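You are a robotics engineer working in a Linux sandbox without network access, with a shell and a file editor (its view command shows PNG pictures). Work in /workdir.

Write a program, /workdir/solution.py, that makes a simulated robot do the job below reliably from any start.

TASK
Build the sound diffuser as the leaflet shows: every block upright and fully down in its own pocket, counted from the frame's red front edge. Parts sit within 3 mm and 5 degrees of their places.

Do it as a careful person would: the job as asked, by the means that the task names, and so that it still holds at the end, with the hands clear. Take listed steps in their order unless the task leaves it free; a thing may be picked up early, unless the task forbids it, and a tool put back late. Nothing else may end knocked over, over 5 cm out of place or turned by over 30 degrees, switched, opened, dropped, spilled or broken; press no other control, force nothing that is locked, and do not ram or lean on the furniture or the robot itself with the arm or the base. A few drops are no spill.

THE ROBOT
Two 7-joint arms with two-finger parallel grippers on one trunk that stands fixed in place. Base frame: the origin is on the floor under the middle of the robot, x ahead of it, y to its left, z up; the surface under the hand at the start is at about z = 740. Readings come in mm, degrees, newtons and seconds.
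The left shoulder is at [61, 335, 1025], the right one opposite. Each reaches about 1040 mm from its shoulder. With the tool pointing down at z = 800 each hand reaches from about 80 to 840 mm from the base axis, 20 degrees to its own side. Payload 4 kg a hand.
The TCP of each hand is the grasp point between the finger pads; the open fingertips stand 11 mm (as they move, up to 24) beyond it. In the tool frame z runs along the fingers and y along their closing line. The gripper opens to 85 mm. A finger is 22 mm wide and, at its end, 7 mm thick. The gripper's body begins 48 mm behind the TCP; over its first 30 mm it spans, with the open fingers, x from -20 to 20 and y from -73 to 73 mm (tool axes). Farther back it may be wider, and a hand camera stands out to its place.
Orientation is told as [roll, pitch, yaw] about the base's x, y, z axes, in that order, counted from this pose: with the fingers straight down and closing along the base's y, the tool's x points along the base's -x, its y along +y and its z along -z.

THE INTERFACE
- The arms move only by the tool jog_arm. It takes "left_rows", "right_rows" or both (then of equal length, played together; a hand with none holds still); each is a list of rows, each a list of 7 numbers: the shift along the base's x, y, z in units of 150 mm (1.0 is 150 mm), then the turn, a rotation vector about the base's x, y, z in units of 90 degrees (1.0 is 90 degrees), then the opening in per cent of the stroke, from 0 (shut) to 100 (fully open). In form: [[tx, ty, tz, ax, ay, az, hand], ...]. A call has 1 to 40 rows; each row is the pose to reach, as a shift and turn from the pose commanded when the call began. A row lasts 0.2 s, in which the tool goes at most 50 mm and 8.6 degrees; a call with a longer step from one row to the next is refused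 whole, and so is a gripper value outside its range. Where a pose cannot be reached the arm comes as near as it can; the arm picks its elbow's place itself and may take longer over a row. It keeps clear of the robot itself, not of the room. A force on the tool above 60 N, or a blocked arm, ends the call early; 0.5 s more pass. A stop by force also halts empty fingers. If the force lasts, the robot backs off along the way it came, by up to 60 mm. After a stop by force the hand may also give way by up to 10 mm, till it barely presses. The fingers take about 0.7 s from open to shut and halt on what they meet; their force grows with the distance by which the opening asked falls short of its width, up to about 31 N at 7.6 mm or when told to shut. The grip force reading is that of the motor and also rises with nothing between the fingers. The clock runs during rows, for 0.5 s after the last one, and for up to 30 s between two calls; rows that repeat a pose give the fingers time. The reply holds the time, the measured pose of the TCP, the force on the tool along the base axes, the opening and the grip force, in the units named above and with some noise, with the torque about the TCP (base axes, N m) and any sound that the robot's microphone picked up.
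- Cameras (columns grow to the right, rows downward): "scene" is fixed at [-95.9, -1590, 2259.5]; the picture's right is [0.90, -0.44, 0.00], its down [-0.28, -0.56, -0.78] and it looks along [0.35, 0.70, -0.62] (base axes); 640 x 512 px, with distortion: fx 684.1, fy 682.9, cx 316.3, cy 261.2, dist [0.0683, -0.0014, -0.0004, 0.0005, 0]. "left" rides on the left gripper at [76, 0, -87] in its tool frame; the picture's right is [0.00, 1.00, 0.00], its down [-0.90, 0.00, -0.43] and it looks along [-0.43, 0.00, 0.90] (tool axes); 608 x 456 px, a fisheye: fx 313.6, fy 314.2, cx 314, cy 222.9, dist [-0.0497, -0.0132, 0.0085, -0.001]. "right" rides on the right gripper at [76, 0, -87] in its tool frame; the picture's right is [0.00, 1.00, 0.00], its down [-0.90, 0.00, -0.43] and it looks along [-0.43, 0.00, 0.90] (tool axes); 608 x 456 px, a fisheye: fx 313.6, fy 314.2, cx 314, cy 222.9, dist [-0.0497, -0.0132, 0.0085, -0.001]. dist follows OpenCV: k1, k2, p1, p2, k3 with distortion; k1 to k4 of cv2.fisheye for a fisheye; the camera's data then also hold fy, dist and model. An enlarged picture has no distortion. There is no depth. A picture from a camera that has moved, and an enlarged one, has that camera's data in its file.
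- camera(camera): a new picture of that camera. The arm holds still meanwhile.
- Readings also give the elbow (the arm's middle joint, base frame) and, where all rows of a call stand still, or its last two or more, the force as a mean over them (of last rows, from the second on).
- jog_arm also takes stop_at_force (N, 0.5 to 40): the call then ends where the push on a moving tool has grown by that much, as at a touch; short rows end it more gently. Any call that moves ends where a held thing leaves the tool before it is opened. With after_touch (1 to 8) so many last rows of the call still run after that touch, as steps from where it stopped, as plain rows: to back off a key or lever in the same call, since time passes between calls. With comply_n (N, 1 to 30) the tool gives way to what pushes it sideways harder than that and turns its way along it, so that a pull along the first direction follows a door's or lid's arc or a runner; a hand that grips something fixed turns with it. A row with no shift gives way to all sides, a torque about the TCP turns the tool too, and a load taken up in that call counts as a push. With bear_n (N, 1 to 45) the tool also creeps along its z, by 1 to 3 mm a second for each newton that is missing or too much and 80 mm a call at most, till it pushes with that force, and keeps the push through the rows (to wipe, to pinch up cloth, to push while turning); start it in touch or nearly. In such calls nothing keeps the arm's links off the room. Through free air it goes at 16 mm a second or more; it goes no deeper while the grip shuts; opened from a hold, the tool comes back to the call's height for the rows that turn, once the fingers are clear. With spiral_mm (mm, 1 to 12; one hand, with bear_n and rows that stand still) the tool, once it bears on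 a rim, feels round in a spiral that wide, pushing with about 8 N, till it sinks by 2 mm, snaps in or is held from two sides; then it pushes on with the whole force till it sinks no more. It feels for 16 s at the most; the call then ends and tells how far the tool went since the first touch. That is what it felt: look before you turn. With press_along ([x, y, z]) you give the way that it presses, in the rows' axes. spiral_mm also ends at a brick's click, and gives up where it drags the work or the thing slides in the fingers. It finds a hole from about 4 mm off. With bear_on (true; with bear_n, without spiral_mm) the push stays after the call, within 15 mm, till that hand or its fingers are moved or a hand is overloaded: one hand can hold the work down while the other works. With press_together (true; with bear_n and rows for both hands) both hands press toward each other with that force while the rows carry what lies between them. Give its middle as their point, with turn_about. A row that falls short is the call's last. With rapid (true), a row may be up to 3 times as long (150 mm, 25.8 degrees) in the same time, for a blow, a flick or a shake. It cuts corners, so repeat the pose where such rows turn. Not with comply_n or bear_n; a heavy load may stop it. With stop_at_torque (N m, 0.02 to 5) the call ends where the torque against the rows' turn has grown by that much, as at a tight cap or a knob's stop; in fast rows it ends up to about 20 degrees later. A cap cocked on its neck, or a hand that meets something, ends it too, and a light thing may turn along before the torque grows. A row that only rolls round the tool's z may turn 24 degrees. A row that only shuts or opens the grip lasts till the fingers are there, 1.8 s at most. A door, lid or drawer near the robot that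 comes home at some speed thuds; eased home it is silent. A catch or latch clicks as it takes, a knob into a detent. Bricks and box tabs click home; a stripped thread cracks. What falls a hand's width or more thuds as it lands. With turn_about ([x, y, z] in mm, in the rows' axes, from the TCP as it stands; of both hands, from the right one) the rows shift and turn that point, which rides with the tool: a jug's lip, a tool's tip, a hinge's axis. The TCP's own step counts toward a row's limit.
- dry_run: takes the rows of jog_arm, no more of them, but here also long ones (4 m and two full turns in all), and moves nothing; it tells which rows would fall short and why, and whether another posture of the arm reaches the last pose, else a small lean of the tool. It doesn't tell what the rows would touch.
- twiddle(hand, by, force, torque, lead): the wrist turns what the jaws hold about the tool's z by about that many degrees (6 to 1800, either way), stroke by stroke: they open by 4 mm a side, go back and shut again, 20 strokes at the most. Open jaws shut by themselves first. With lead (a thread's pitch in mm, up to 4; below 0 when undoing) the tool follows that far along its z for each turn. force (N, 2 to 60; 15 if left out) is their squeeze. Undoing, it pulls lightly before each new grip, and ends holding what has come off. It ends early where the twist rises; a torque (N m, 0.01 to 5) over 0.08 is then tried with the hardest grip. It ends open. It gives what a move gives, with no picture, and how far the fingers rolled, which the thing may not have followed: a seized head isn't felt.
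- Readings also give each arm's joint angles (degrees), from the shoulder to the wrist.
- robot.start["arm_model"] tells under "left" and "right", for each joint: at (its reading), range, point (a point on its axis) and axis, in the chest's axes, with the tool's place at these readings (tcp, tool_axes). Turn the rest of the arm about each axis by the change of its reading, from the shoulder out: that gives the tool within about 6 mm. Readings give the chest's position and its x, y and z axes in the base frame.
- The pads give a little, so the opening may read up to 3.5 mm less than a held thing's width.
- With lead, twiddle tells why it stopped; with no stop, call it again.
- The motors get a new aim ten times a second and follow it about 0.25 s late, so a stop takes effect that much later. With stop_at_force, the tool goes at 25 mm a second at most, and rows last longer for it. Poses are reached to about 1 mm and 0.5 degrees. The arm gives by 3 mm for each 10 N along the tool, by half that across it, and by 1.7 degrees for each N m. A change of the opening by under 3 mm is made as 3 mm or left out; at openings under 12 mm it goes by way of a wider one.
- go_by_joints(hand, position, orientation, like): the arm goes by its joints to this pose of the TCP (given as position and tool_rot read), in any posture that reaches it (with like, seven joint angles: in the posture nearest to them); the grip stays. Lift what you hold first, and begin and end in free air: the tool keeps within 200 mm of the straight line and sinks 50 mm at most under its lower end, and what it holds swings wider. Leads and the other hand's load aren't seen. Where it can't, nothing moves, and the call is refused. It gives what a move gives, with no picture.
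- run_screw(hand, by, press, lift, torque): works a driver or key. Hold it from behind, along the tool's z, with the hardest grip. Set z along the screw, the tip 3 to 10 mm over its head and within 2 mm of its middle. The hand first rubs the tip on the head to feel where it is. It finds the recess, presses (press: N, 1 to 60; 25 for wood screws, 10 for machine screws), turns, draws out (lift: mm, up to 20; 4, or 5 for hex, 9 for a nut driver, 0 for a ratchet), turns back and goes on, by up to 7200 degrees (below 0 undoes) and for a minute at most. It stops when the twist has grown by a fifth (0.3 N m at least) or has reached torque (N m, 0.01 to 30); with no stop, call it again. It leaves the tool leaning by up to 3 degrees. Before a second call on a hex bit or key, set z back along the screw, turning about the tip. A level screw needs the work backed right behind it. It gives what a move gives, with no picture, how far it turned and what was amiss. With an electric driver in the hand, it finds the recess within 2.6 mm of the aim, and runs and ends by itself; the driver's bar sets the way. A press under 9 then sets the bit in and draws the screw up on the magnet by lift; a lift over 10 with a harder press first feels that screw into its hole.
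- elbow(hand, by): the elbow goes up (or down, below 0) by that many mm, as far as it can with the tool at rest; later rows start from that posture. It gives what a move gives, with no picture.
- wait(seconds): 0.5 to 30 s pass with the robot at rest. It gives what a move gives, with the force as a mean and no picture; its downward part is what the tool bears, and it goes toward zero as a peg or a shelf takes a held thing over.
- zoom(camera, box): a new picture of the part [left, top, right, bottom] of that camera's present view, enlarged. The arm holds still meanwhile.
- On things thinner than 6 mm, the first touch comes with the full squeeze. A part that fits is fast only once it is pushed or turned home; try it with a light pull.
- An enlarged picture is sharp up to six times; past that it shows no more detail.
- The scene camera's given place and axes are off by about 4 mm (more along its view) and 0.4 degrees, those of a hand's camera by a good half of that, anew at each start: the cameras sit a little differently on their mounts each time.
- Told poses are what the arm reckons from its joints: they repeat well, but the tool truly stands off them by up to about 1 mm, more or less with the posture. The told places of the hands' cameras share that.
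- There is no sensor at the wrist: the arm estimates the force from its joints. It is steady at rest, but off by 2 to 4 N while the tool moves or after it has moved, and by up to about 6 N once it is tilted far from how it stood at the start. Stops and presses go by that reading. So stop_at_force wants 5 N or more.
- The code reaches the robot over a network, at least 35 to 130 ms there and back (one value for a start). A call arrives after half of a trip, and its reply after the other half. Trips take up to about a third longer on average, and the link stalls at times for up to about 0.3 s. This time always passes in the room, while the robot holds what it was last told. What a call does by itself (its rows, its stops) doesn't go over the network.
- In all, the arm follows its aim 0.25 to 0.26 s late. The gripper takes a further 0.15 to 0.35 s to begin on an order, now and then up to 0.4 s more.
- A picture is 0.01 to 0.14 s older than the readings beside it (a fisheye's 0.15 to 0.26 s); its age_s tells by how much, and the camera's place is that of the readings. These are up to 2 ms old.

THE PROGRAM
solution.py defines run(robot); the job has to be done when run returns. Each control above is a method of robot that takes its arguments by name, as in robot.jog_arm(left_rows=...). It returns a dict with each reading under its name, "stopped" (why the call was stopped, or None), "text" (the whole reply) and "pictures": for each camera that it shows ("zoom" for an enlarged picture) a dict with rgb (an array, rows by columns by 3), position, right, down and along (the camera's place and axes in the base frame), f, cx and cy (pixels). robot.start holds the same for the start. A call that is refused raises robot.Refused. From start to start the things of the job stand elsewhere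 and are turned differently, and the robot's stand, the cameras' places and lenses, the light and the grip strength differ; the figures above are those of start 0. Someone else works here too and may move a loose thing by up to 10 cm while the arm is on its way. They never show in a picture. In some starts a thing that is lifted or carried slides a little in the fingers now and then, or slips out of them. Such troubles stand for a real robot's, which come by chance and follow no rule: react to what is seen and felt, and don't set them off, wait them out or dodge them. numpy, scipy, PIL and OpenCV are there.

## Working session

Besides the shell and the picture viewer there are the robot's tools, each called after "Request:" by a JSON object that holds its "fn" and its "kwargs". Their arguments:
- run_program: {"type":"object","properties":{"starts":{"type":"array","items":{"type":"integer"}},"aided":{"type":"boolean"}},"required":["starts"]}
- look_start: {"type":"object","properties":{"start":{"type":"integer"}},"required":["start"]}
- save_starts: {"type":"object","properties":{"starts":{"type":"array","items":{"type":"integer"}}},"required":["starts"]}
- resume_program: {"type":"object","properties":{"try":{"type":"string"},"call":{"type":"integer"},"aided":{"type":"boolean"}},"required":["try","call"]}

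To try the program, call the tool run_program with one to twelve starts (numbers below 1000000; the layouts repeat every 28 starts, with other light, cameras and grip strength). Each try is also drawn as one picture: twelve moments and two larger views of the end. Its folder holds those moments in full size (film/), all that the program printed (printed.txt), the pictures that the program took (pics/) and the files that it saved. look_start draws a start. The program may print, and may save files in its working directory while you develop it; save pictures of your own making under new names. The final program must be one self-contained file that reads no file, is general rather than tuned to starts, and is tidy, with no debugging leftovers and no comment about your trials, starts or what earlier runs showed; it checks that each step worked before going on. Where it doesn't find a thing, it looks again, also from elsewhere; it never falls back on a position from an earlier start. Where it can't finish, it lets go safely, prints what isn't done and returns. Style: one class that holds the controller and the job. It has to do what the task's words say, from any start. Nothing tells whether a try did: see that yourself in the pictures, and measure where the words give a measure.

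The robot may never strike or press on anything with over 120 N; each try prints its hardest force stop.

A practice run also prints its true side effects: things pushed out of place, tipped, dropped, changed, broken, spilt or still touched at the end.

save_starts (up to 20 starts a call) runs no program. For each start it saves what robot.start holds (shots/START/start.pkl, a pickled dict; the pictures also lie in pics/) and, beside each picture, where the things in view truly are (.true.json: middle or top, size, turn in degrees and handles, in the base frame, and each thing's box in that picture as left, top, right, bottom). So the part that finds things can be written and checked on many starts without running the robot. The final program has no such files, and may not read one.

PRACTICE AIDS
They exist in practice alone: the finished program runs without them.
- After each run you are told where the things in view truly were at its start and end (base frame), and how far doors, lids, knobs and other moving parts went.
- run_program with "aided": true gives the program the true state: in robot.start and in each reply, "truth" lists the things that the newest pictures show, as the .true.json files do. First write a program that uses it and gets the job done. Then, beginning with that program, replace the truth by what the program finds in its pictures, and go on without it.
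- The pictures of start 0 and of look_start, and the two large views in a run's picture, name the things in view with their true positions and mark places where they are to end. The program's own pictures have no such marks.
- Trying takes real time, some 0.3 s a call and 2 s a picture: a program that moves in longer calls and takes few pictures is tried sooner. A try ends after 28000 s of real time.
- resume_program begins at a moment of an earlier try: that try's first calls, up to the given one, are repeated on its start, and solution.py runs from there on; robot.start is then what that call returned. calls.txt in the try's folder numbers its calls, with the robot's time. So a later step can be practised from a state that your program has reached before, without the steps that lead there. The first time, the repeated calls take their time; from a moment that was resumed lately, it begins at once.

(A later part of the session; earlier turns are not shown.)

```bash
cd /workdir && cat src/c_planning.py && sed -n 1,330p src/d_controller.py
```

```text
# ---------------------------------------------------------------- grips and paths

def turns_of(grip):
    """A grip from each of the eight sides from which a block looks the same."""
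    return [changed(carried(grip, side), cost=0.0) for side in alike(ORIGIN)]


@functools.cache
def end_grips(kind, lean):
    """The tool's poses in the coordinates of a block whose end it grips, shallow enough to clear lower blocks."""
    axes = attitude(0, lean)
    depth = 18 - 10 * abs(axes[0, 2])
    tip = np.array([depth / 2 * np.tan(np.radians(lean)), 0, HEIGHTS[kind] / 2 - depth])
    return turns_of(pose(tip - fingertip(SIDE) * axes[:, 2], axes))


def can_stand_up(grip):
    """Whether a tool that holds a block so has a lean that the arm can take when the block is upright."""
    lean = np.degrees(np.arctan2(grip.axes[2, 0] * -np.sign(grip.axes[2, 2]), abs(grip.axes[2, 2])))
    return -40 < lean < 62


def rough_grips(block):
    """Grips from above on a block in any pose, in its coordinates, the cheapest first; the pads may have to turn it."""
    grips = []
    for axis, side, skew, roll in itertools.product((0, 1), (-1, 1), (0, -18, 18, -33, 33), (0, -12, 12, -24, 24)):
        normal = side * block.axes[:, axis]
        turn = turned(UP * (bearing(normal) + 90 + skew)) @ turned([roll, 0, 0])
        askew = np.degrees(np.arccos(min(1.0, -turn[:, 1] @ normal)))
        if askew > 35:
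            continue
        for lean, along, rise in itertools.product((-32, 0, 15, 40, 56), np.linspace(-0.75, 0.75, 7), (0, 7, 13)):
            axes = turn @ attitude(0, lean)
            tip = block.centre + along * block.half[2] * block.axes[:, 2] + rise * turn[:, 2]
            if clearance(tip[None], [block]) < -6:
                grip = relative(pose(tip - fingertip(SIDE) * axes[:, 2], axes), block)
                grip.cost = askew / 8 + rise / 8 + abs(along) + abs(lean - 15) / 40 + 4 * (not can_stand_up(grip))
                grips.append(grip)
    return sorted(grips, key=lambda grip: grip.cost)


def alike(block):
    """The eight poses in which a block fills the same space."""
    return [changed(block, axes=block.axes @ turned(UP * 90 * quarter) @ turned([180 * flip, 0, 0]))
            for flip in range(2) for quarter in range(4)]


def nearest_alike(block, axes):
    return max(alike(block), key=lambda other: np.trace(other.axes.T @ axes))


def squeezed(block):
    """A block in tool coordinates once the pads have centred it and lie flat on it; its z points to the hand."""
    normal = block.axes[:, np.abs(block.axes[1]).argmax()]
    turn = Rotation.align_vectors([[0, np.sign(normal[1]), 0]], [normal])[0].as_matrix()
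    return nearest_alike(block_at(block.kind, block.centre * [1, 0, 1], turn @ block.axes), attitude(0, 0))


@functools.cache
def hand_skin(opening):
    return np.concatenate([skin(box, 5.0) for box in hand_boxes(opening)])


def hand_clearance(tool, opening, boxes):
    """The room between the hand and the boxes, counted up to 25 mm."""
    points = tool.centre + hand_skin(opening) @ tool.axes.T
    least = min(25.0, points[:, 2].min() - TABLE)
    for box in boxes:
        extent = np.abs(box.axes) @ box.half + least
        near = points[(np.abs(points - box.centre) < extent).all(1)]
        if len(near):
            least = min(least, clearance(near, [box]))
    return least


def line(start, end, step):
    """Poses from one tool pose to another, with heading and lean changing evenly and never across the back."""
    first, last = (Rotation.from_matrix(tool.axes @ attitude(0, 0)).as_euler("ZYX", degrees=True)
                   for tool in (start, end))
    count = int(np.ceil(max(1, np.linalg.norm(end.centre - start.centre) / step, np.linalg.norm(last - first) / 7)))
    return [pose(start.centre + share * (end.centre - start.centre),
                 Rotation.from_euler("ZYX", first + share * (last - first), degrees=True).as_matrix() @ attitude(0, 0))
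            for share in np.arange(1, count + 1) / count]


def leaflet_box(readings):
    """The space that the leaflet takes, from where its plan was seen."""
    front_left, back_left, back_right, front_right = (
        nearest_point([seen.eye for seen in readings], [seen.rays[corner] for seen in readings]) for corner in range(4))
    right = level(bearing(back_right + front_right - back_left - front_left))
    normal = unit(np.cross(right, back_left + back_right - front_left - front_right))
    middle = (front_left + back_left + back_right + front_right) / 4
    return carried(slab(*LEAFLET), pose(middle, np.column_stack([right, np.cross(normal, right), normal])))


# ---------------------------------------------------------------- the controller

class Dropped(Exception):
    """The held block has left the fingers."""


class DiffuserBuilder:
    """Drives the arms, keeps track of the frame and the blocks, and does the job."""

    def __init__(self, robot):
        start = robot.start
        self.robot = robot
        self.reading = start
        self.shoulder = {hand: np.array(start["chest position"])
                         + np.array(start["arm_model"][hand]["point"][1]) @ np.array(start["chest axes"])
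                         for hand in HANDS}
        self.gains = {hand: white_balance(start["pictures"][hand]) for hand in HANDS}
        self.mount = dict.fromkeys(HANDS, ORIGIN)  # how each camera truly sits, from its told pose
        self.aim = {hand: self.tool(hand) for hand in HANDS}  # the commanded poses
        self.opening = dict.fromkeys(HANDS, STROKE)
        self.hand = "left"  # the hand at work
        self.held = None  # its block, in tool coordinates
        self.unreachable = []  # pairs of a hand and a tool pose
        self.borders = None  # of the table
        self.spots = []  # where nothing but blocks or the frame may stand on the table
        self.frame = None
        self.plan = {}
        self.leaflet = []
        self.loose = []
        self.filled = {}
        self.inspected = set()  # kinds
        self.doubted = []  # cells whose block is sought because the pictures did not bear it out
        self.hemmed = None  # the loose block for which room is being made
        self.emptied = set()  # cells whose block has been taken out to make room
        self.last_seen = None  # where a missing block is sought first
        self.lost = 0  # how many blocks the last search did not find

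    # ------------------------------------------------------------ what stands on the table

    def seated_blocks(self):
        return [changed(seated(kind, cell, self.frame), cell=cell) for cell, kind in self.filled.items()]

    def things(self, but=None):
        board = frame_boxes(self.frame) + self.seated_blocks() if self.frame else []
        return [thing for thing in board + self.leaflet + self.loose if not but or any(thing.centre != but.centre)]

    def held_block(self):
        return [carried(self.held, self.tool())] if self.held else []

    def empty_cells(self, kind):
        return [cell for cell in CELLS if self.plan[cell] == kind and cell not in self.filled]

    def missing(self):
        """The kinds of the blocks that are unaccounted for, one entry for each block."""
        known = [block.kind for block in self.loose + self.held_block()] + list(self.filled.values())
        return list((Counter(self.plan.values()) - Counter(known)).elements())

    def ceiling(self):
        """The height above which the hand and its block move freely; a missing block may lie on top of others."""
        tops = [TABLE + max(HEIGHTS.values())] + [top_of(block) for block in self.loose + self.seated_blocks()]
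        return max(tops) + HEADROOM + SIDE * bool(self.missing())

    def forget(self, block):
        self.loose = [other for other in self.loose if other is not block]
        self.last_seen = block.centre

    # ------------------------------------------------------------ moving

    def tool(self, hand=None):
        hand = hand or self.hand
        turn = Rotation.from_euler("xyz", self.reading[f"{hand}_tool_rot"], degrees=True)
        return pose(self.reading[f"{hand}_position"], turn.as_matrix() @ TOOL_AT_ZERO)

    def width(self):
        return self.reading[f"{self.hand}_opening"]

    def rows(self, path):
        aim, opening = self.aim[self.hand], 100 * self.opening[self.hand] / STROKE
        rows = [np.r_[(stop.centre - aim.centre) / 150, turn_between(aim.axes, stop.axes) / 90, opening] for stop in path]
        return {f"{self.hand}_rows": np.array(rows).tolist()}

    def note(self, reply, goal):
        """Takes in the reply to a move, makes sure that a held block is still there, and tells whether the move ran out."""
        self.reading = reply
        self.aim[self.hand] = self.tool() if reply["stopped"] else goal
        if reply["stopped"]: dbg("stopped", reply["stopped"][8:70], self.tool().centre)  # DBG
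        if self.held and (reply["stopped"] or self.width() < SIDE - 5):
            if self.robot.wait(seconds=0.5)[f"{self.hand}_opening"] < SIDE - 12:
                dbg("DROPPED", self.held.kind, self.tool().centre, self.width())  # DBG
                self.held, self.last_seen, self.opening[self.hand] = None, self.tool().centre, RELEASE
                raise Dropped
        return not reply["stopped"]

    def play(self, path, **options):
        return self.note(self.robot.jog_arm(**self.rows(path), **options), path[-1])

    def move(self, *goals, step=45):
        """Goes through free air and lets the arm come to rest; tells whether it arrived."""
        path = [stop for start, end in zip((self.aim[self.hand], *goals), goals) for stop in line(start, end, step)]
        parts = np.array_split(np.array(path), np.ceil(len(path) / 14))
        parts[-1] = [*parts[-1], path[-1], path[-1]]
        if not all(self.play(part) for part in parts):
            return False
        distance, angle = apart(self.tool(), path[-1])
        if distance > 4 or angle > 2.5:
            dbg("short", self.hand, path[-1].centre, distance, angle, self.reading[f"{self.hand}_joint angles"])  # DBG
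            self.aim[self.hand] = self.tool()
            return False
        return True

    def feel(self, goal, step=20):
        """Goes straight down to the goal unless it meets something; returns how far above the goal it ended."""
        start = self.aim[self.hand]
        if not self.play(line(start, goal, step), stop_at_force=TOUCH) and apart(self.tool(), start)[1] < 1.5:
            share = (start.centre[2] - self.tool().centre[2]) / (start.centre[2] - goal.centre[2])
            self.aim[self.hand] = changed(goal, centre=start.centre + share * (goal.centre - start.centre))
        return self.tool().centre[2] - goal.centre[2]

    def set_fingers(self, opening):
        self.opening[self.hand] = opening
        self.play([self.aim[self.hand]] * 2)

    def load(self):
        """The boxes of the hand and of what it holds, in tool coordinates."""
        return hand_boxes(SIDE) + ([self.held] if self.held else [])

    def above(self, tool):
        """The pose straight above a tool pose from which the hand can travel."""
        lowest = min(bottom_of(carried(box, tool)) for box in self.load())
        return shifted(tool, UP * max(0.0, self.ceiling() - lowest))

    def rise(self):
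        """Goes straight up to the height for travel, if the hand is lower."""
        for _ in range(3):
            goal = self.above(self.aim[self.hand])
            if goal.centre[2] < self.aim[self.hand].centre[2] + 3 or self.move(goal, step=25):
                break

    def route(self, start, goal):
        """Corners of a way to the goal that leads over all blocks and in front of the leaflet."""
        points = np.concatenate([skin(box, 30) for box in self.load()])
        for back in (0, 60, 120, 200):
            middle = line(start, goal, 1000)
            middle = changed(middle[len(middle) // 2], centre=(start.centre + goal.centre) / 2 - [back, 0, 0])
            stops = [start, middle, goal] if back else [start, goal]
            path = [stop for one, two in zip(stops, stops[1:]) for stop in line(one, two, 40)]
            lift = UP * max(self.above(stop).centre[2] - stop.centre[2] for stop in path)
            if all(clearance(stop.centre + lift + points @ stop.axes.T, self.leaflet) > 15 for stop in path[:-1]):
                break
        return stops[1:] if lift[2] < 5 else [shifted(stop, lift) for stop in stops] + [goal]

    def travel(self, goal):
        """Goes over everything to the goal, or to the pose above it; tells whether it arrived."""
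        self.rise()
        goal = self.above(goal)
        if self.move(*self.route(self.aim[self.hand], goal)):
            return True
        return not self.reading["stopped"] and self.straighten() and self.move(*self.route(self.aim[self.hand], goal))

    def straighten(self):
        """Draws the hand back and up, and takes the arm by its joints to its plain posture; tells whether it could."""
        self.rise()
        x, y, z = self.aim[self.hand].centre
        self.move(changed(self.aim[self.hand], centre=np.array([min(x, READY[0] + 60), y, max(z, READY[2] - 40)])))
        if self.tool().centre[2] < self.above(self.tool()).centre[2] - 5:
            return False
        goal = pose(READY * [1, HANDS[self.hand], 1], attitude(0, 20))
        angles = Rotation.from_matrix(goal.axes @ TOOL_AT_ZERO).as_euler("xyz", degrees=True)
        was = self.reading[f"{self.hand}_joint angles"]  # DBG
        try:
            reply = self.robot.go_by_joints(hand=self.hand, position=goal.centre.tolist(), orientation=angles.tolist(),
                                            like=list(POSTURE))
        except self.robot.Refused:
            dbg("straighten refused", was)  # DBG
            return False
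        dbg("straighten", self.hand, np.int32(was), np.int32(reply[f"{self.hand}_joint angles"]))  # DBG
        return self.note(reply, goal)

    def park(self):
        self.travel(pose(PARKING * [1, HANDS[self.hand], 1], attitude(0, 25)))

    def use(self, hand):
        """Makes this the hand at work, with the other one out of its way and its arm not wound up."""
        if hand != self.hand:
            self.park()
            self.hand = hand
        angles = np.array(self.reading[f"{hand}_joint angles"])
        if (np.abs(angles - POSTURE) > LEEWAY).any() or min(angles[1], angles[5]) < -12:
            self.straighten()

    def rehearse(self, *ways):
        """Tells whether the arm can follow these approaches in turn, if need be after straightening it."""
        for straightened in (False, True):
            path = [self.aim[self.hand]]
            for way in ways:
                path += [*line(path[-1], way.high, 150)[::-3][::-1], way.tool, way.high]
                reply = self.robot.dry_run(**self.rows(path[1:]))
                if "row" in str(reply.get(f"{self.hand} hand would fall short")):
                    dbg("rehearse", reply["text"][:150], way.tool.centre, bearing(way.tool.axes[:, 0]))  # DBG
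                    break
            else:
                return True
            if not straightened:
                self.straighten()
        self.unreachable.append((self.hand, way.tool))
        return False

    # ------------------------------------------------------------ looking

    def look(self, box=None):
        """A picture from the working hand, or an enlarged part of it."""
        hand = self.hand
        reply = self.robot.zoom(camera=hand, box=box) if box else self.robot.camera(camera=hand)
        cover = [carried(part, self.tool()) for part in finger_boxes(self.width())]
        view = make_view(reply["pictures"]["zoom" if box else hand], self.gains[hand], cover)
        view.hand, view.camera = hand, carried(self.mount[hand], view.told)
        return view

    def survey(self, places, height=1010.0):
        """Views from above these places, each by the nearer hand."""
        views = []
        for x, y in sorted(places, key=lambda place: (place[1] > 0) != (self.hand == "left")):
            self.use("left" if y > 0 else "right")
            self.rise()
            self.opening[self.hand] = STROKE
            self.travel(pose([x, y, height], attitude(0, 30)))
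            views.append(self.look())
        return views

    def survey_table(self, round_number):
        """Views of the whole table, from other places in each round."""
        shift = (0, 45, -45)[round_number % 3]
        return self.survey([(x + shift, side * (y - shift)) for side in HANDS.values()
                            for x, y in ((420, 450), (420, 170), (610, 170), (610, 450))])

    def survey_round(self, point):
        """Views from four sides of a point."""
        x, y = np.clip(point[:2] - [30, 0], [450, -480], [690, 480])
        return self.survey([(x - 70, y - 90), (x + 60, y - 90), (x + 60, y + 90), (x - 70, y + 90)], height=960)

    def calibrate(self, hand):
        """Measures on the empty frame how a hand's camera sits; tells whether all views agree on the frame."""
        self.use(hand)
        side, views = HANDS[hand], []
        outward = bearing(self.frame.centre - self.shoulder[hand])
        for swing, lean, height in ((0, 35, 935), (-55, 25, 900), (55, 25, 900), (15 * side, 15, 890)):
            heading = outward + swing
            goal = pose([*(self.frame.centre - level(heading) * (15 + lean))[:2], height], attitude(heading, lean))
            while self.strain(hand, goal) == np.inf and goal.centre[0] > 400:
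                goal = shifted(goal, -15 * level(outward))
            self.travel(goal)
            views.append(self.look(FRAME_ZOOM))
        self.mount[hand] = fit_mount(self.frame, views)
        self.frame = fit_frame(self.frame, {}, views, [])
        dbg("mount", hand, self.mount[hand].centre, turn_between(np.eye(3), self.mount[hand].axes), self.frame.support)  # DBG
        supports = [fit_frame(self.frame, {}, [view], [], spread=(0,) * 6, reaches=(1.5,)).support for view in views]
        dbg("  supports", np.array(supports))  # DBG
        return min(supports) > 0.3

    def read_leaflet(self):
        """Reads the plan from several places till two readings agree, and notes where the leaflet stands."""
        readings = []
        for back, aside, lean in ((40, -130, 45), (110, -10, 50), (120, -200, 50), (40, 60, 45), (0, -60, 55), (120, 140, 50)):
            self.travel(pose([self.frame.centre[0] - back, self.frame.centre[1] + aside, 1000], attitude(0, lean)))
            seen = read_plan(self.look(LEAFLET_ZOOM))
            dbg("plan", seen and (seen.sureness, ["".join(seen.plan[c, r][0] for c in range(5)) for r in (3, 2, 1, 0)]))  # DBG
            if seen:
                readings.append(seen)
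                agreeing = [other for other in readings if other.plan == seen.plan]
                if len(agreeing) > 1:
                    self.plan, self.leaflet = seen.plan, [leaflet_box(agreeing)]
                    return
        raise RuntimeError("the leaflet's plan could not be read")

    def prepare(self):
        """Finds the frame, measures the cameras, reads the leaflet, and finds the blocks and the spare places."""
        for self.hand in HANDS:
            self.straighten()
        for round_number in range(3):
            views = self.survey_table(round_number)
            self.frame = find_frame(views, FRAME_AREA, {})
            dbg("frame", self.frame and (self.frame.centre, bearing(self.frame.axes[:, 0]), self.frame.support))  # DBG
            if self.frame and all(map(self.calibrate, sorted(HANDS, key=lambda hand: hand != self.hand))):
                break
        else:
            raise RuntimeError("the frame was not found")
        self.read_leaflet()
        dbg("leaflet", self.leaflet[0].centre, self.leaflet[0].axes[:, 2])  # DBG
        for view in views:
            view.camera = carried(self.mount[view.hand], view.told)
        self.borders = table_borders(views)
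        for block in find_standing(views, self.things()):
            if block.kind in self.missing():
                self.loose.append(block)
        for spot in sorted(table_grid(SPARE_AREA, 50).reshape(-1, 3), key=lambda spot: np.linalg.norm(spot - HANDY)):
            if not colour_share(pose(spot, np.eye(3), half=np.array([50, 50, 0])), "table", views, self.things()) < 0.75:
                self.spots.append(spot)
        dbg("missing", self.missing(), len(self.spots))  # DBG

    def locate_frame(self, views):
        """Measures the frame anew, seeking it if it has been moved; tells whether the views show it."""
        others = self.loose + self.held_block()
        frame = shifted(self.frame, UP * (TABLE - self.frame.centre[2]))
        frame = fit_frame(frame, self.filled, views, others, spread=(10, 10, 1, 0, 0, 5))
        if frame.visible < 40:
            return False
        if not frame_shown(frame, self.filled, views, others):
            dbg("frame not shown", frame.support, frame.visible)  # DBG
            frame = find_frame(views, area_round(self.frame.centre, 320), self.filled, others)
            if not frame or not frame_shown(frame, self.filled, views, others):
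                return False
        self.frame = frame
        return True

    def track(self, block, views, closely=False):
        """Measures a loose block anew. It is forgotten, and False returned, if the views show that it isn't there.

        A block on the table that is looked at closely is also forgotten if its edges aren't found.
        """
        others = self.things(but=block)
        fitted = refit_block(block, views, others)
        if fitted.visible > 20 and fitted.support > 0.55 and not shown_absent(fitted, views, others):
            block.centre, block.axes = fitted.centre, fitted.axes
        elif shown_absent(block, views, others) or closely and on_table(block) and fitted.support < 0.4:
            dbg("gone", block.kind, block.centre, fitted.support, fitted.visible, colour_share(block, block.kind, views, others), colour_share(block, "table", views, others))  # DBG
            self.forget(block)
            return False
        return True

    def sits_in(self, cell, views):
```

```bash
cd /workdir && sed -n 330,720p src/d_controller.py; cat src/z_dev.py; cat show.sh
```

```text
    def sits_in(self, cell, views):
        place = seated(self.plan[cell], cell, self.frame)
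        return sits(place, views, self.things(but=place))

    def review(self, views, area):
        """Brings what is known up to date with these views, and finds missing blocks in the area."""
        self.locate_frame(views)
        for block in list(self.loose):
            self.track(block, views)
        for kind in self.missing():
            block = find_fallen(views, area, kind, self.things(), self.borders)
            if block:
                cell = min(self.empty_cells(kind), key=lambda cell: apart(seated(kind, cell, self.frame), block)[0])
                dbg("found", block.kind, block.centre, tilt_of(block), block.support, on_table(block))  # DBG
                if apart(seated(kind, cell, self.frame), block)[0] < 6 and self.sits_in(cell, views):
                    dbg("  in its pocket", cell)  # DBG
                    self.filled[cell] = kind
                else:
                    self.loose.append(block)
        self.lost = min(self.lost, len(self.missing()))
        dbg("missing", self.missing())  # DBG

    def search(self):
        """Seeks newly missing blocks, first round the place where one was last seen and then on the whole table.

        A block that was merely doubted and turns up nowhere else is taken to be in its pocket.
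        """
        for round_number in range(4):
            if len(self.missing()) <= self.lost:
                break
            if round_number % 2 == 0:
                point = self.last_seen if round_number == 0 and self.last_seen is not None else self.frame.centre
                self.review(self.survey_round(point), area_round(point, 300))
            else:
                self.review(self.survey_table(round_number), TABLE_AREA)
        for cell in self.doubted:
            if self.plan[cell] in self.missing():
                self.filled[cell] = self.plan[cell]
        self.doubted, self.lost = [], len(self.missing())

    # ------------------------------------------------------------ choosing the next move

    def strain(self, hand, tool):
        """How awkward a tool pose is for an arm with its elbow up; infinite where the arm can't take it."""
        arm = tool.centre - WRIST * tool.axes[:, 2] - self.shoulder[hand]
        length, swing = np.linalg.norm(arm), wrapped(bearing(tool.axes[:, 0]) - bearing(arm))
        askew = tool.axes[2, 2] > -0.45 or abs(tool.axes[2, 1]) > 0.45
        if askew or not 320 < length < 715 or arm[0] < 120 or abs(swing) > 105:
            return np.inf
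        dip = np.arccos((FOREARM ** 2 + length ** 2 - UPPER_ARM ** 2) / (2 * FOREARM * length)) - np.arcsin(arm[2] / length)
        bend = np.degrees(np.arccos((level(bearing(arm)) * np.cos(dip) - UP * np.sin(dip)) @ tool.axes[:, 2]))
        if bend > 103 or any(hand == other and np.less(apart(tool, failed), (15, 5)).all()
                             for other, failed in self.unreachable):
            return np.inf
        return (max(0.0, length - 620) / 80) ** 2 + (swing / 100) ** 2 + (max(0.0, bend - 75) / 20) ** 2

    def approaches(self, place, grips, openings):
        """For each hand, the best of these grips on a block at the place, with its tool pose, opening and cost."""
        things, lift, best = self.things(but=place), UP * (self.ceiling() - bottom_of(place)), {}
        for grip in grips:
            if any(way.cost < grip.cost for way in best.values()):
                break
            tool = carried(grip, place)
            high = shifted(tool, lift)
            strains = {hand: self.strain(hand, tool) + self.strain(hand, high) for hand in HANDS}
            shut = hand_clearance(tool, SIDE, things) if min(strains.values()) < np.inf else 0
            for opening in openings if shut > 2 else ():
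                room = min(shut, hand_clearance(tool, opening, things + [place]))
                for hand, strain in strains.items():
                    cost = grip.cost + strain + 6 / room if room > 2 else np.inf
                    if cost < (best[hand].cost if hand in best else np.inf):
                        best[hand] = SimpleNamespace(tool=tool, high=high, grip=grip, opening=opening, cost=cost)
                if room >= min(shut, 10):
                    break
        return best

    def ways(self, place, openings):
        """The approaches to the end of a block at a place, by hand and lean."""
        return {(hand, lean): way for lean in LEANS
                for hand, way in self.approaches(place, end_grips(place.kind, lean), openings).items()}

    def transfer(self, block, picks, puts, cell=None):
        """The cheapest move that takes a block and puts it down with the same hand and grip, or None."""
        moves = [SimpleNamespace(block=block, hand=hand, pick=pick, put=puts[hand, lean], cell=cell, spot=None,
                                 cost=pick.cost + puts[hand, lean].cost + ((lean - 18) / 22) ** 2)
                 for (hand, lean), pick in picks.items() if (hand, lean) in puts]
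        return min(moves, key=lambda move: move.cost, default=None)

    def spare_spots(self, kind, axes=np.eye(3)):
        """A block at each free place on the table, the handiest first."""
        things = self.things()
        blocks = (laid_flat(block_at(kind, spot, axes)) for spot in self.spots)
        return (block for block in blocks if clearance(skin(block, 20), things) > 35)

    def detour(self, block, picks, pockets):
        """A move of a block to a free place from which it can go on to one of the pockets, or None."""
        for spot in itertools.islice(self.spare_spots(block.kind), 25 if picks and any(pockets) else 0):
            ways = self.ways(spot, PICK_OPENINGS[:1])
            move = self.transfer(block, picks, ways)
            if move and any(self.transfer(spot, ways, puts) for puts in pockets):
                return changed(move, spot=spot)
        return None

    def salvage(self, block):
        """A move that takes a block in any pose with any grip, to put it on a free place; or None."""
        moves = [SimpleNamespace(block=block, hand=hand, pick=pick, put=None, cell=None, spot=None, cost=pick.cost)
                 for hand, pick in self.approaches(block, rough_grips(block), ROUGH_OPENINGS).items()]
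        return min(moves, key=lambda move: move.cost, default=None)

    def make_room(self, place):
        """A move that takes away a block which stands close to a place and about as high or higher; or None."""
        self.hemmed, points = place, skin(place, 10)
        near = [other for other in self.loose + [block for block in self.seated_blocks() if block.cell not in self.emptied]
                if other is not place and clearance(points, [other]) < 65 and top_of(other) > top_of(place) - 15]
        near.sort(key=lambda other: clearance(points, [other]) - top_of(other) / 3)
        return next(filter(None, map(self.salvage, near)), None)

    def moves(self, kind):
        """What can be done next for a step, the best first; an entry is None where that can't be done."""
        for block in self.loose:
            if block is self.hemmed or not on_table(block):
                yield self.salvage(block) or self.make_room(block)
        blocks = [block for block in self.loose if block.kind == kind and on_table(block)]
        if not blocks:
            return
        cells = self.empty_cells(kind)
        places = [seated(kind, cell, self.frame) for cell in cells]
        picks = [self.ways(block, PICK_OPENINGS) if tilt_of(block) < 45 else {} for block in blocks]
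        pockets = [{} if overlapping(place, self.loose) else self.ways(place, [RELEASE]) for place in places]
        table = [[self.transfer(block, ways, puts, cell) for cell, puts in zip(cells, pockets)]
                 for block, ways in zip(blocks, picks)]
        pairs = zip(*linear_sum_assignment([[move.cost if move else 100 for move in row] for row in table]))
        yield from sorted(filter(None, (table[i][j] for i, j in pairs)),
                          key=lambda move: move.cost + 3 * (move.hand != self.hand))
        for block, ways in zip(blocks, picks):
            yield self.detour(block, ways, pockets)
        for block in blocks if any(pockets) else ():
            yield self.salvage(block) or self.make_room(block)
        for place, puts in zip(places, pockets):
            yield None if puts else self.make_room(place)

    # ------------------------------------------------------------ picking up

    def pick(self, move):
        """Looks at the move's block and its neighbours, grips it and lifts it; tells whether it is held."""
        block, self.opening[self.hand] = move.block, move.pick.opening
        if not self.travel(move.pick.tool):
            self.unreachable.append((self.hand, move.pick.tool))
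            return False
        view = self.look()
        was = block.centre  # DBG
        near = [other for other in self.loose if apart(other, block)[0] < 200]
        if not all([self.track(other, [view], closely=other is block) for other in near]):
            return False
        way = self.approaches(block, [move.pick.grip], PICK_OPENINGS if move.put else ROUGH_OPENINGS).get(self.hand)
        dbg("  look", block.centre - was, way and way.opening)  # DBG
        if not way:
            return False

        self.opening[self.hand] = way.opening
        if self.move(self.above(way.tool)) and self.feel(way.tool) < 3 and self.play([way.tool] * 2):
            self.set_fingers(0.0)
            self.held = self.gripped(block, roughly=not move.put)
            if not self.held:
                self.set_fingers(way.opening)
        else:
            self.unreachable.append((self.hand, way.tool))
        self.forget(block)
        self.rise()
        return bool(self.held)

    def gripped(self, block, roughly):
        """The block's pose in the fingers that have just shut on it; None if they don't hold it as meant."""
        expected = squeezed(relative(block, self.tool()))
        dbg("  width", self.width())  # DBG
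        if roughly:
            return expected if SIDE - 8 < self.width() < 1.5 * SIDE else None
        if not SIDE - 4 < self.width() < SIDE + 1.5:
            return None
        view = changed(self.look(GRIP_ZOOM), cover=[])
        block = fit_held(carried(expected, self.tool()), view, self.things(but=block), (3, 1, 0))
        held = relative(block, self.tool())
        dbg("  grip", relative(held, expected).centre, block.support, block.visible)  # DBG
        return held if block.support > 0.4 and apart(held, expected)[0] < 5 else None

    def watch_slide(self, view):
        """Measures how far the held block has slid down in the fingers."""
        expected, = self.held_block()
        block = fit_held(expected, view, self.things(), (0.3, 0.3, 3))
        dbg("  slide", relative(block, expected).centre, block.support, block.visible)  # DBG
        if block.support > 0.6:
            self.held = shifted(self.held, self.held.axes[:, 2] * relative(block, expected).centre[2])

    # ------------------------------------------------------------ putting down

    def way_to(self, place):
        """The best approach by which the working hand brings its block to a place, or None."""
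        return self.approaches(place, turns_of(relative(ORIGIN, self.held)), [RELEASE]).get(self.hand)

    def hover(self, place):
        """Takes the held block to just short of a place, so that the camera sees it; returns the view, or None."""
        way = self.way_to(place)
        if not way:
            return None
        if not self.travel(shifted(way.tool, -45 * level(bearing(way.tool.axes[:, 0])))):
            self.unreachable.append((self.hand, way.tool))
            return None
        return self.look()

    def tool_for(self, place):
        """The tool pose that brings the held block to a place by the least turn."""
        return carried(relative(ORIGIN, self.held), nearest_alike(place, self.held_block()[0].axes))

    def release(self):
        self.held = None
        self.set_fingers(max(RELEASE, self.width() + 12))

    def resting_places(self):
        """Free places for the held block: where it stands upright, then where it lies ready to be stood up."""
        for turns in ([[0, 0, 0]], [[0, 90, 0], [90, 0, 0]]):
            options = [(way.cost + np.linalg.norm(spot.centre - HANDY) / 200, spot) for turn in turns
                       for spot in self.spare_spots(self.held.kind, turned(turn)) if (way := self.way_to(spot))]
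            spots = [spot for _, spot in sorted(options, key=lambda option: option[0])[:8]]
            yield from (spot for spot in spots if (move := self.salvage(spot)) and can_stand_up(move.pick.grip))
        yield from spots

    def set_down(self, spot=None):
        """Puts the held block on this or another free place of the table, and measures it there."""
        for spot in itertools.chain([spot] if spot else [], self.resting_places()):
            way = self.way_to(spot)
            if way and self.rehearse(way) and self.travel(way.tool) and self.feel(shifted(way.tool, -3 * UP)) < 18:
                dbg("  set down", spot.centre, tilt_of(spot), self.tool().centre[2] - way.tool.centre[2], round(np.degrees(np.arcsin(way.tool.axes[2, 0]))), round(bearing(way.tool.axes[:, 0])))  # DBG
                self.release()
                self.loose.append(spot)
                self.rise()
                self.track(spot, [self.look()], closely=True)
                return
        raise RuntimeError("no free place was reached to put a block down")

    def line_up(self, place, offset):
        """Brings the held block's foot over the pocket, allowing for how the tool truly stands."""
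        self.move(shifted(self.tool_for(place), offset), step=10)
        for share in (1.0, 0.7):
            block = nearest_alike(self.held_block()[0], place.axes)
            miss = (place.centre + offset - block.centre + block.axes[:, 2] * block.half[2]) * [1, 1, 0]
            if np.abs(miss).max() < 0.6:
                break
            self.move(shifted(self.aim[self.hand], share * miss * (np.abs(miss) > 0.5)))

    def look_closely(self):
        """From close over the frame, measures it finely; returns the view, or None if it isn't where it was."""
        view = self.look(POCKET_ZOOM)
        frame = fit_frame(self.frame, self.filled, [view], self.loose + self.held_block(),
                          spread=(1, 1, 0.7, 0, 0, 0.2), reaches=(3, 2, 1.5))
        dbg("  low", relative(frame, self.frame).centre, apart(frame, self.frame)[1], frame.support, frame.visible)  # DBG
        if frame.support < 0.3 and frame.visible > 40:
            return None
        self.frame = frame
        return view

    def insert(self, cell):
        """From just over the rim, measures, aims and lowers the held block; tells whether it went home."""
        for along, aside in NUDGES:
            view = self.look_closely()
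            if not view:
                break
            self.watch_slide(view)
            place, heading = seated(self.held.kind, cell, self.frame), bearing(self.tool().axes[:, 0])
            self.line_up(place, along * level(heading) + aside * level(heading + 90) + UP * OVER_RIM)
            over = self.aim[self.hand]
            self.feel(shifted(over, -UP * (OVER_RIM + 1)), step=2)
            gap = bottom_of(self.held_block()[0]) - bottom_of(place)
            dbg("  insert", along, aside, "gap", gap, self.reading[f"{self.hand}_ft_force"])  # DBG
            if gap < 3.5:
                return True
            self.move(over, step=10)
        return False

    def reach_rim(self, cell):
        """Carries the held block to just over its pocket, wherever the frame now stands; tells whether it got there."""
        for _ in range(4):
            before = self.frame
            view = self.hover(seated(self.held.kind, cell, self.frame))
            if not view:
                continue
            self.watch_slide(view)
            if not self.locate_frame([view]):
                self.travel(shifted(self.aim[self.hand], [-80, 0, 50]))
                self.locate_frame([view, self.look()])
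                continue
            dbg("  hover", relative(self.frame, before).centre, apart(self.frame, before)[1])  # DBG
            goal = self.tool_for(seated(self.held.kind, cell, self.frame))
            if apart(self.frame, before)[0] > 15 or hand_clearance(goal, SIDE, self.things()) < 0.5:
                continue
            over = shifted(goal, UP * OVER_RIM)
            if self.move(self.above(goal)) and self.feel(over) < 3 and self.play([over] * 2):
                return True
        return False

    def place(self, cell):
        """Seats the held block in its pocket; where that fails, it goes back on the table and the frame is looked over."""
        kind = self.held.kind
        self.inspected.discard(kind)
        if not (self.reach_rim(cell) and self.insert(cell)):
            self.set_down()
            self.review(self.survey_round(self.frame.centre), area_round(self.frame.centre, 300))
            return
        self.release()
        self.filled[cell], self.last_seen = kind, self.tool().centre
        view = self.look_closely()
        if view and self.sits_in(cell, [view]) is False:
            dbg("not seated", cell)  # DBG
            del self.filled[cell]
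        self.rise()

    # ------------------------------------------------------------ the job

    def carry_out(self, move):
        dbg(int(self.reading["clock"]), move.block.kind, move.block.centre, "->", move.cell or move.spot and move.spot.centre, move.hand, round(np.degrees(np.arcsin(move.pick.tool.axes[2, 0]))), round(np.degrees(np.arcsin(move.pick.tool.axes[2, 1]))), round(bearing(move.pick.tool.axes[:, 0])), move.put and round(bearing(move.put.tool.axes[:, 0])), move.cost)  # DBG
        self.use(move.hand)
        if not self.rehearse(*filter(None, (move.pick, move.put))):
            return
        if cell := vars(move.block).pop("cell", None):
            del self.filled[cell]
            self.emptied.add(cell)
            self.loose.append(move.block)
        with suppress(Dropped):
            if self.pick(move):
                if move.cell:
                    self.place(move.cell)
                else:
                    self.set_down(move.spot)

    def inspect(self, kind):
        """At the end of a step, looks at the frame from three places for blocks that are not home."""
        x, y = self.frame.centre[:2]
        views = []
        for back, aside, lean in ((150, -60, 25), (150, 60, 25), (60, 0, 30)):
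            self.travel(pose([x - back, y + aside, 975], attitude(0, lean)))
            views.append(self.look(FRAME_ZOOM))
        for cell in list(self.filled) if self.locate_frame(views) else ():
            home = self.sits_in(cell, views)
            if home is False or home is None and self.plan[cell] == kind:
                dbg("unseated", cell, home)  # DBG
                self.last_seen = seated(self.filled.pop(cell), cell, self.frame).centre
                self.doubted += [cell] if home is None else []
        self.inspected.add(kind)

    def build(self):
        """Takes the leaflet's steps in their order; one at which nothing can be done is left after three fresh looks."""
        self.prepare()
        chances = dict.fromkeys(HEIGHTS, 3)
        for _ in range(MOVES):
            self.search()
            steps = [kind for kind in HEIGHTS if chances[kind] and (self.empty_cells(kind) or kind not in self.inspected)]
            if not steps:
                return
            if not self.empty_cells(steps[0]):
                self.inspect(steps[0])
            elif move := next(filter(None, self.moves(steps[0])), None):
                self.carry_out(move)
            else:
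                dbg("no move", steps[0])  # DBG
                chances[steps[0]] -= 1
                self.unreachable.clear()
                self.review(self.survey_table(chances[steps[0]]), TABLE_AREA)

    def leave(self):
        """Lets go of what is held, low over the table if no place is found for it, and takes the hands away."""
        with suppress(Dropped):
            if self.held:
                with suppress(RuntimeError):
                    self.set_down()
            if self.held:
                self.feel(shifted(self.aim[self.hand], UP * (TABLE - bottom_of(self.held_block()[0]))))
                self.release()
        self.park()

    def run(self):
        try:
            self.build()
        except (RuntimeError, self.robot.Refused) as reason:
            print(f"Stopped: {reason}.")
            dbg(traceback.format_exc())  # DBG
        self.leave()
        empty = [f"column {column + 1}, row {row + 1}" for column, row in CELLS if (column, row) not in self.filled]
        print(f"Not done: no block is seated in {'; '.join(empty)}." if empty else "All blocks are seated.")


def run(robot):
    DiffuserBuilder(robot).run()


# ---- development wrapper
import pickle, traceback, time
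np.set_printoptions(suppress=True, precision=2, linewidth=200)
_LOG = open("debug.txt", "w")
LIMIT, SEARCHES = 1800, 20
_COUNT = {"search": 0}
def dbg(*a):
    if a[0] == "missing": _COUNT["search"] += 1
    print(*[round(float(x), 2) if isinstance(x, (float, np.floating)) else x for x in a], file=_LOG, flush=True)
class _Proxy:
    def __init__(s, robot):
        s._r = robot; s.start = robot.start; s.Refused = robot.Refused; s.f = open("log.pkl", "wb"); s.n = 0
        s._put("start", {}, robot.start)
    def _put(s, name, kw, r):
        r = dict(r)
        if r.get("pictures"):
            r["pictures"] = {k: {**p, "rgb": cv2.imencode(".png", p["rgb"])[1]} for k, p in r["pictures"].items()}
        pickle.dump((name, kw, r), s.f); s.f.flush()
    def __getattr__(s, name):
        def call(**kw):
            s.n += 1
            try: r = getattr(s._r, name)(**kw)
            except s.Refused as e:
                s._put(name, kw, {"refused": str(e)}); raise
            s._put(name, kw, r)
            if r.get("clock", 0) > LIMIT or _COUNT["search"] > SEARCHES: raise SystemError("dev limit")
            if name in ("camera", "zoom"): _LOG.write(f"[{s.n}]")
            return r
        return call
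def run(robot):
    t0 = time.time()
    b = DiffuserBuilder(_Proxy(robot))
    try: b.run()
    except Exception: dbg(traceback.format_exc()); print(traceback.format_exc()[-600:])
    print("clock", b.reading["clock"], "real", round(time.time() - t0))
#!/bin/bash
# condensed debug log: only what is out of the ordinary
grep -v -E '^(\[[0-9]+\])*  (look|width|grip|slide|hover|low|insert 0 0 gap -?[0-2]\.)' runs/$1*/debug.txt | grep -v -E '^ +(File|self|\^|~|try|return|if|for)' | grep -v -E '  seat .* (0\.[5-9][0-9]?|1\.0) [0-9]+ free' | grep -v -E 'mount|plan \(|^leaflet|^missing \[\]$' | sed -E 's/^(\[[0-9]+\])*(\[[0-9]+\])/\2/; s/stopped in row [0-9]+ \((left|right) hand\): the force on the tool changed by as [a-z]*/touch/; s/np.float[0-9]*//g; s/ +/ /g; s/([0-9]\.[0-9])[0-9]+/\1/g' | grep -v 'the held thing left' | python3 -c "
import sys,re
out=[];prev=None
for l in sys.stdin:
    l=l.rstrip()[:170]
    normal=re.match(r'(\[\d+\])?\d+ \w+ \[.*-> \(',l)
    if normal and prev is not None and '$2'=='': prev=l; continue
    if prev is not None and not normal: print(prev)
    if normal and '$2'!='': print(l); continue
    prev=l if normal else None
    if not normal: print(l)
if prev: print(prev)
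"; tail -3 runs/$1*/printed.txt | cut -c1-200
```

```bash
cd /workdir && ls runs/012_start5 runs/012_start5/film && for s in 5 6 7 8 9 10; do echo "== $s"; ./show.sh 012_start$s | head -70; done
```

```text
runs/012_start5:
calls.txt
debug.txt
film
film.png
log.pkl
pics
printed.txt
solution.py

runs/012_start5/film:
00_0s.png
01_42s.png
02_94s.png
03_139s.png
04_194s.png
05_269s.png
06_336s.png
07_471s.png
08_648s.png
09_802s.png
10_941s.png
11_1074s.png
== 5
straighten left [-14 32 -52 83 26 76 140] [-24 7 -10 103 -4 49 16]
straighten right [ -9 30 -46 78 22 80 143] [-22 7 -8 103 -5 49 17]
[21]frame (array([728.8, -0.0, 740. ]), (-178.7), (0.7))
 supports [0.7 0.8 0.8 0.8 ]
straighten right [-103 35 -85 103 31 51 11] [-22 7 -8 103 -5 49 17]
 supports [0.7 0.8 0.7 0.7]
missing [] 136
122 cream [ 557.8 -400.1 757. ] -> (2, 3) right 18 0 -10 1 2.4
DROPPED cream [ 553.4 -400.1 870.2] 0.0
[88] fallen cream [ 565.4 -448.1 772. ] [ 564.6 -446.7 757. ] 0.0 1378.1 0.9 124 True
found cream [ 564.6 -446.7 757. ] 0.0 0.9 True
146 cream [ 564.6 -446.7 757. ] -> (2, 3) right 18 0 27 1 2.8
DROPPED cream [ 560.6 -447.6 893.8] 0.0
[108] fallen cream [ 584.6 -387.6 760. ] [ 577.8 -391.1 760. ] 90.0 906.9 0.8 119 True
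found cream [ 577.8 -391.1 760. ] 90.0 0.8 True
213 cream [580.5 348.6 757. ] -> (3, 0) left 18 0 11 1 2.3
straighten left [-102 40 -90 103 39 55 4] [-23 7 -9 103 -5 49 17]
254 cream [618.2 526.8 757. ] -> (2, 3) left 33 0 22 1 3.3
286 cream [ 577.8 -391.1 760. ] -> None right 56 0 27 None 2.3
DROPPED cream [ 470.6 -242.7 907.8] 29.0
[198] fallen cream [464.6 -44.7 760. ] [462.8 -38.6 757. ] 0.0 1532.5 0.9 139 True
 fallen cream [ 296.6 -320.7 760. ] [ 295.7 -331.6 773.2] 72.6 327.8 0.5 40 False
 fallen cream [ 296.6 -188.7 772. ] [ 293.0 -200.9 767.4] 30.5 244.3 0.6 29 False
 fallen cream [296.6 51.3 760. ] [289.9 28.1 760. ] 90.0 129.9 0.4 14 True
found cream [462.8 -38.6 757. ] 0.0 0.9 True
[227]372 orange [ 610.4 -149.2 768. ] -> (2, 1) left 25 0 -16 2 2.1
straighten left [ 12 36 -52 86 -118 -63 98] [-18 7 -3 103 -6 49 18]
470 orange [ 613.6 -280.5 768. ] -> (4, 3) right 18 0 31 1 1.8
straighten right [ 71 -33 92 107 28 50 13] [-20 7 -5 103 -5 50 17]
510 brown [ 764.6 -144.2 790. ] -> None right 56 0 5 None 1.6
touch [511.7 -50.2 810. ]
 set down [530. -50. 790.] 0.0 7.2 56 0
[332]537 orange [549.6 212.8 768. ] -> (0, 3) right 33 0 24 1 2.6
straighten right [ 59 20 5 121 -88 -40 48] [-18 7 -3 103 -6 49 18]
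677 teal [ 770.9 -301.5 779. ] -> (1, 1) right 40 0 68 1 5.5
710 teal [758.8 272.5 779. ] -> None left 15 0 -6 None 2.7
 set down [480. 50. 779.] 0.0 -0.3 15 0
907 brown [773.6 203.9 790. ] -> (0, 0) left 40 0 28 2 3.3
DROPPED brown [764. 198.1 981.8] 0.0
[603] fallen brown [776. 204.1 820. ] [772. 202.8 790. ] 0.0 2145.4 0.8 163 True
found brown [772. 202.8 790. ] 0.0 0.8 True
926 brown [772. 202.8 790. ] -> (0, 0) left 40 0 29 1 3.3
DROPPED brown [762.8 199.5 981.5] 5.6
[622] fallen brown [720.8 121.5 784. ] [724.4 147.0 773.7] 77.7 3272.0 0.9 224 False
 fallen brown [732.8 181.5 772. ] [724.4 147.0 773.7] 77.7 3271.9 0.9 224 False
found brown [724.4 147.0 773.7] 77.7 0.9 False
949 brown [724.4 147.0 773.7] -> None left 0 -24 -74 None 6.0
 set down [430. 50. 760.] 90.0 -1.4 -24 0
[636]988 brown [431.1 51.0 760. ] -> None left -32 0 0 None 3.1
touch [510.9 50. 791.6]
 set down [530. 50. 790.] 0.0 1.9 58 0
[652]1023 brown [530.5 51.2 790. ] -> (0, 0) left 33 0 0 2 3.2
straighten left [ 25 27 -41 121 99 63 -133] [-23 7 -9 103 -4 49 16]
 seat orange [ 0.3 0.0 -0.0] 0.4 65 free [0.4 0.9 0.4] 2.1 0.4
All blocks are seated.
clock 1073.9 real 896
== 6
straighten left [ 16 24 -24 80 10 77 138] [-19 7 -4 103 -6 50 18]
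straighten right [ 39 36 76 90 -36 81 -139] [-18 7 -3 103 -6 49 18]
[21]frame (array([ 708.3, -104.9, 740. ]), (-76.6), (0.5))
 supports [0.6 0.6 0.7 0.6]
straighten right [-103 35 -85 103 31 51 11] [-22 7 -8 103 -5 50 17]
 supports [0.6 0.7 0.7 0.8]
missing [] 133
128 cream [552.0 135.0 757. ] -> (4, 1) right 18 0 69 13 2.3
touch [ 702. -201.6 807. ]
 insert 0 0 gap 7.4 [-1.2, -0.2, 0.1]
touch [ 701.9 -201.6 806.8]
 insert 0 0 gap 7.2 [-1.9, -0.6, 0.1]
touch [ 702.6 -201.3 807.9]
 insert 1.3 0 gap 8.2 [-2.1, -0.6, -1.0]
 insert -1.3 0 gap -0.8 [0.9, 0.0, 0.5]
not seated (4, 1)
[112] fallen cream [ 706.7 -201.8 772. ] [ 706.2 -200. 774.5 ] 2.7 1494.2 0.9 100 False
found cream [ 706.2 -200. 774.5 ] 2.7 0.9 False
 in its pocket (4, 1)
187 cream [ 534.4 -537.6 757. ] -> (3, 0) right 18 0 2 13 2.3
[130] fallen cream [ 587.6 -530.9 760. ] [ 589.4 -532.1 757. ] 0.0 1915.6 0.9 136 True
found cream [ 589.4 -532.1 757. ] 0.0 0.9 True
283 cream [585.3 286.3 757. ] -> (0, 1) left 18 0 -17 13 2.9
straighten left [-103 37 -88 103 35 53 7] [-23 7 -8 103 -5 50 17]
458 orange [500.6 -35.8 768. ] -> (2, 1) right 18 0 75 13 2.0
touch [ 681.4 -111.8 829.9]
 insert 0 0 gap 6.8 [-0.4, 0.6, -2.0]
566 teal [658.1 107.7 779. ] -> (3, 3) right 33 0 -4 13 3.3
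DROPPED teal [652.7 107.7 944.2] 28.8
[387] fallen teal [712.7 77.7 772. ] [719.2 69.4 760. ] 90.0 3528.5 0.9 215 True
found teal [719.2 69.4 760. ] 90.0 0.9 True
629 teal [684.4 211.9 779. ] -> (0, 2) left 25 0 -7 13 4.1
658 teal [719.2 69.2 760. ] -> None left 56 0 -48 None 2.4
 set down [380. 100. 779.] 0.0 0.1 -34 -90
862 brown [684.6 294.5 790. ] -> (0, 0) left 18 0 4 -77 2.2
DROPPED brown [680.2 295.7 982.8] 8.4
[585] fallen brown [680.2 295.7 760. ] [685.1 296.4 790. ] 0.0 1495.3 0.8 94 True
found brown [685.1 296.4 790. ] 0.0 0.8 True
889 brown [685.1 296.4 790. ] -> (0, 0) left 18 0 4 -77 2.2
[612] seat cream [-0.0 0.1 -0.0] 0.0 60 free [0.2 0.3 0.0] 0.1 0.0
All blocks are seated.
clock 936.3 real 781
== 7
straighten left [ 6 19 -29 82 9 80 143] [-19 7 -4 103 -5 50 17]
straighten right [-49 37 -90 91 37 88 138] [-25 7 -11 103 -3 50 15]
[21]frame (array([626.1, -52.1, 740. ]), (-79.7), (0.6))
 supports [0.6 0.7 0.7 0.8]
straighten right [-102 35 -85 103 31 51 10] [-22 7 -8 103 -4 50 17]
 supports [0.7 0.8 0.7 0.7]
missing [] 134
192 cream [552.0 323.1 757. ] -> (1, 2) left 18 0 7 10 2.6
straighten left [-102 42 -93 103 43 57 0] [-24 7 -9 103 -4 50 17]
729 brown [ 733.9 -248.8 790. ] -> (2, 2) right 18 0 25 10 1.7
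 seat cream [ 0.0 0.0 -0.1] 0.4 58 free [ 0.3 0.2 -0.8] 0.4 0.4
All blocks are seated.
clock 769.1 real 651
== 8
straighten left [ 37 19 -8 90 2 71 134] [-18 7 -3 103 -5 50 18]
straighten right [ 22 24 50 91 -19 72 -149] [-18 7 -2 103 -6 49 18]
[21]frame (array([674.2 , -98.3, 740. ]), (-83.8), (0.5))
 supports [0.6 0.7 0.7 0.8]
straighten right [-103 34 -84 103 30 51 11] [-23 7 -8 103 -5 50 17]
 supports [0.7 0.7 0.6 0.6]
missing [] 133
83 cream [ 556.7 -396.5 757. ] -> (4, 1) right 18 0 -15 6 2.2
 seat cream [-0.1 -0.4 -0.0] 0.4 33 free [ 4.3 -2.1 6.8] 3.0 0.6
123 cream [ 578.4 -553.0 757. ] -> (2, 3) right 18 0 -25 6 2.3
 seat cream [ 0. -0.4 0.0] 0.4 33 free [ 5.7 -16.3 -11.8] 89.9 0.4
185 cream [630.2 252.8 757. ] -> (0, 1) left 18 0 8 6 2.6
straighten left [-102 45 -96 103 46 59 -2] [-22 7 -8 103 -4 50 16]
224 cream [654.8 325.9 757. ] -> (1, 2) left 25 0 1 7 2.9
 seat cream [ 0.1 0.2 -0.1] 0.4 26 free [-0.9 -0.2 -2.9] 0.7 0.5
692 brown [ 749.5 -407.1 790. ] -> (3, 1) right 18 0 6 6 1.7
 seat cream [0.1 0.1 0.0] 0.0 72 free [0.2 0.7 0.0] 0.3 0.0
All blocks are seated.
clock 730.7 real 628
== 9
straighten left [-10 28 -40 85 18 73 147] [-22 7 -8 103 -5 49 17]
straighten right [-22 33 -59 87 28 76 140] [-24 7 -9 103 -5 49 17]
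[21]frame (array([656.4, 41.4, 740. ]), (-89.0), (0.5))
 supports [0.7 0.8 0.7 0.8]
straighten right [-103 35 -85 103 31 51 10] [-22 7 -8 103 -5 50 17]
 supports [0.6 0.7 0.7 0.8]
missing [] 131
152 cream [503.6 313.0 757. ] -> (0, 1) left 18 0 1 1 2.2
straighten left [-100 50 -100 103 52 64 -7] [-25 7 -11 103 -4 49 16]
[110] fallen cream [450.0 295.0 760. ] [444.7 289.9 757. ] 0.0 1307.0 0.9 122 True
 fallen cream [300.0 253.0 760. ] [299.9 250.7 773.6] 69.4 321.6 0.5 39 False
 fallen cream [300.0 373.0 760. ] [300.1 381.3 773.2] 69.3 242.9 0.5 40 False
found cream [444.7 289.9 757. ] 0.0 0.9 True
555 teal [676.1 319.2 779. ] -> (1, 1) left 18 0 -1 1 2.3
DROPPED teal [671.4 318.9 927.2] 20.3
[381] fallen teal [653.4 402.9 772. ] [650.6 399.6 760. ] 90.0 2734.6 0.8 179 True
found teal [650.6 399.6 760. ] 90.0 0.8 True
575 teal [655.6 230.8 779. ] -> (1, 1) left 18 0 1 1 2.3
605 teal [650.7 399.9 760. ] -> None left 56 0 -58 None 3.2
touch [379.3 87.5 797.6]
 set down [380. 100. 779.] 0.0 0.2 -34 -90
797 brown [ 878.7 -170.4 790. ] -> (4, 2) right 40 0 -11 1 3.9
 seat cream [0.1 0.2 0.0] 0.3 67 free [ -0.9 -15.2 -15.1] 89.1 0.3
 seat brown [0.4 0.3 0. ] 0.4 100 free [ 1.4 0.4 -0.2] 1.0 0.5
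unseated (3, 1) None
[570] fallen brown [627.0 -3.1 844. ] [641.6 4.2 811.5] 14.6 440.2 0.3 80 False
missing ['brown']
[574]straighten left [ -84 -20 -103 112 -14 34 -14] [-23 7 -9 103 -4 49 17]
[589] fallen brown [634. -12. 820.] [645.9 6.1 790. ] 0.0 393.6 0.3 78 True
missing ['brown']
[598] fallen brown [631.2 -4.6 832. ] [638.1 -4.1 807.8] 4.1 762.0 0.6 98 False
found brown [638.1 -4.1 807.8] 4.1 0.6 False
 in its pocket (3, 1)
All blocks are seated.
clock 902.3 real 738
== 10
straighten left [ 0 29 -34 76 16 78 146] [-18 7 -3 103 -6 50 18]
straighten right [-29 33 -67 87 31 79 139] [-23 7 -9 103 -4 50 16]
[21]frame (array([672.8, -80.0, 740. ]), (-92.7), (0.5))
 supports [0.7 0.7 0.7 0.8]
straighten right [-103 35 -85 103 31 51 10] [-24 7 -10 103 -4 50 17]
 supports [0.7 0.8 0.7 0.8]
missing [] 135
184 cream [499.5 363.9 757. ] -> (0, 1) left 18 0 32 -3 2.6
straighten left [-102 44 -95 103 45 59 -1] [-23 7 -8 103 -5 49 17]
697 brown [ 767.5 -251.8 790. ] -> (4, 2) right 25 0 -3 -3 1.7
[509] seat cream [ 0.3 -0.4 0.1] 0.4 67 free [-14.1 -0.1 -18.8] 89.1 0.5
All blocks are seated.
clock 735.1 real 613
```

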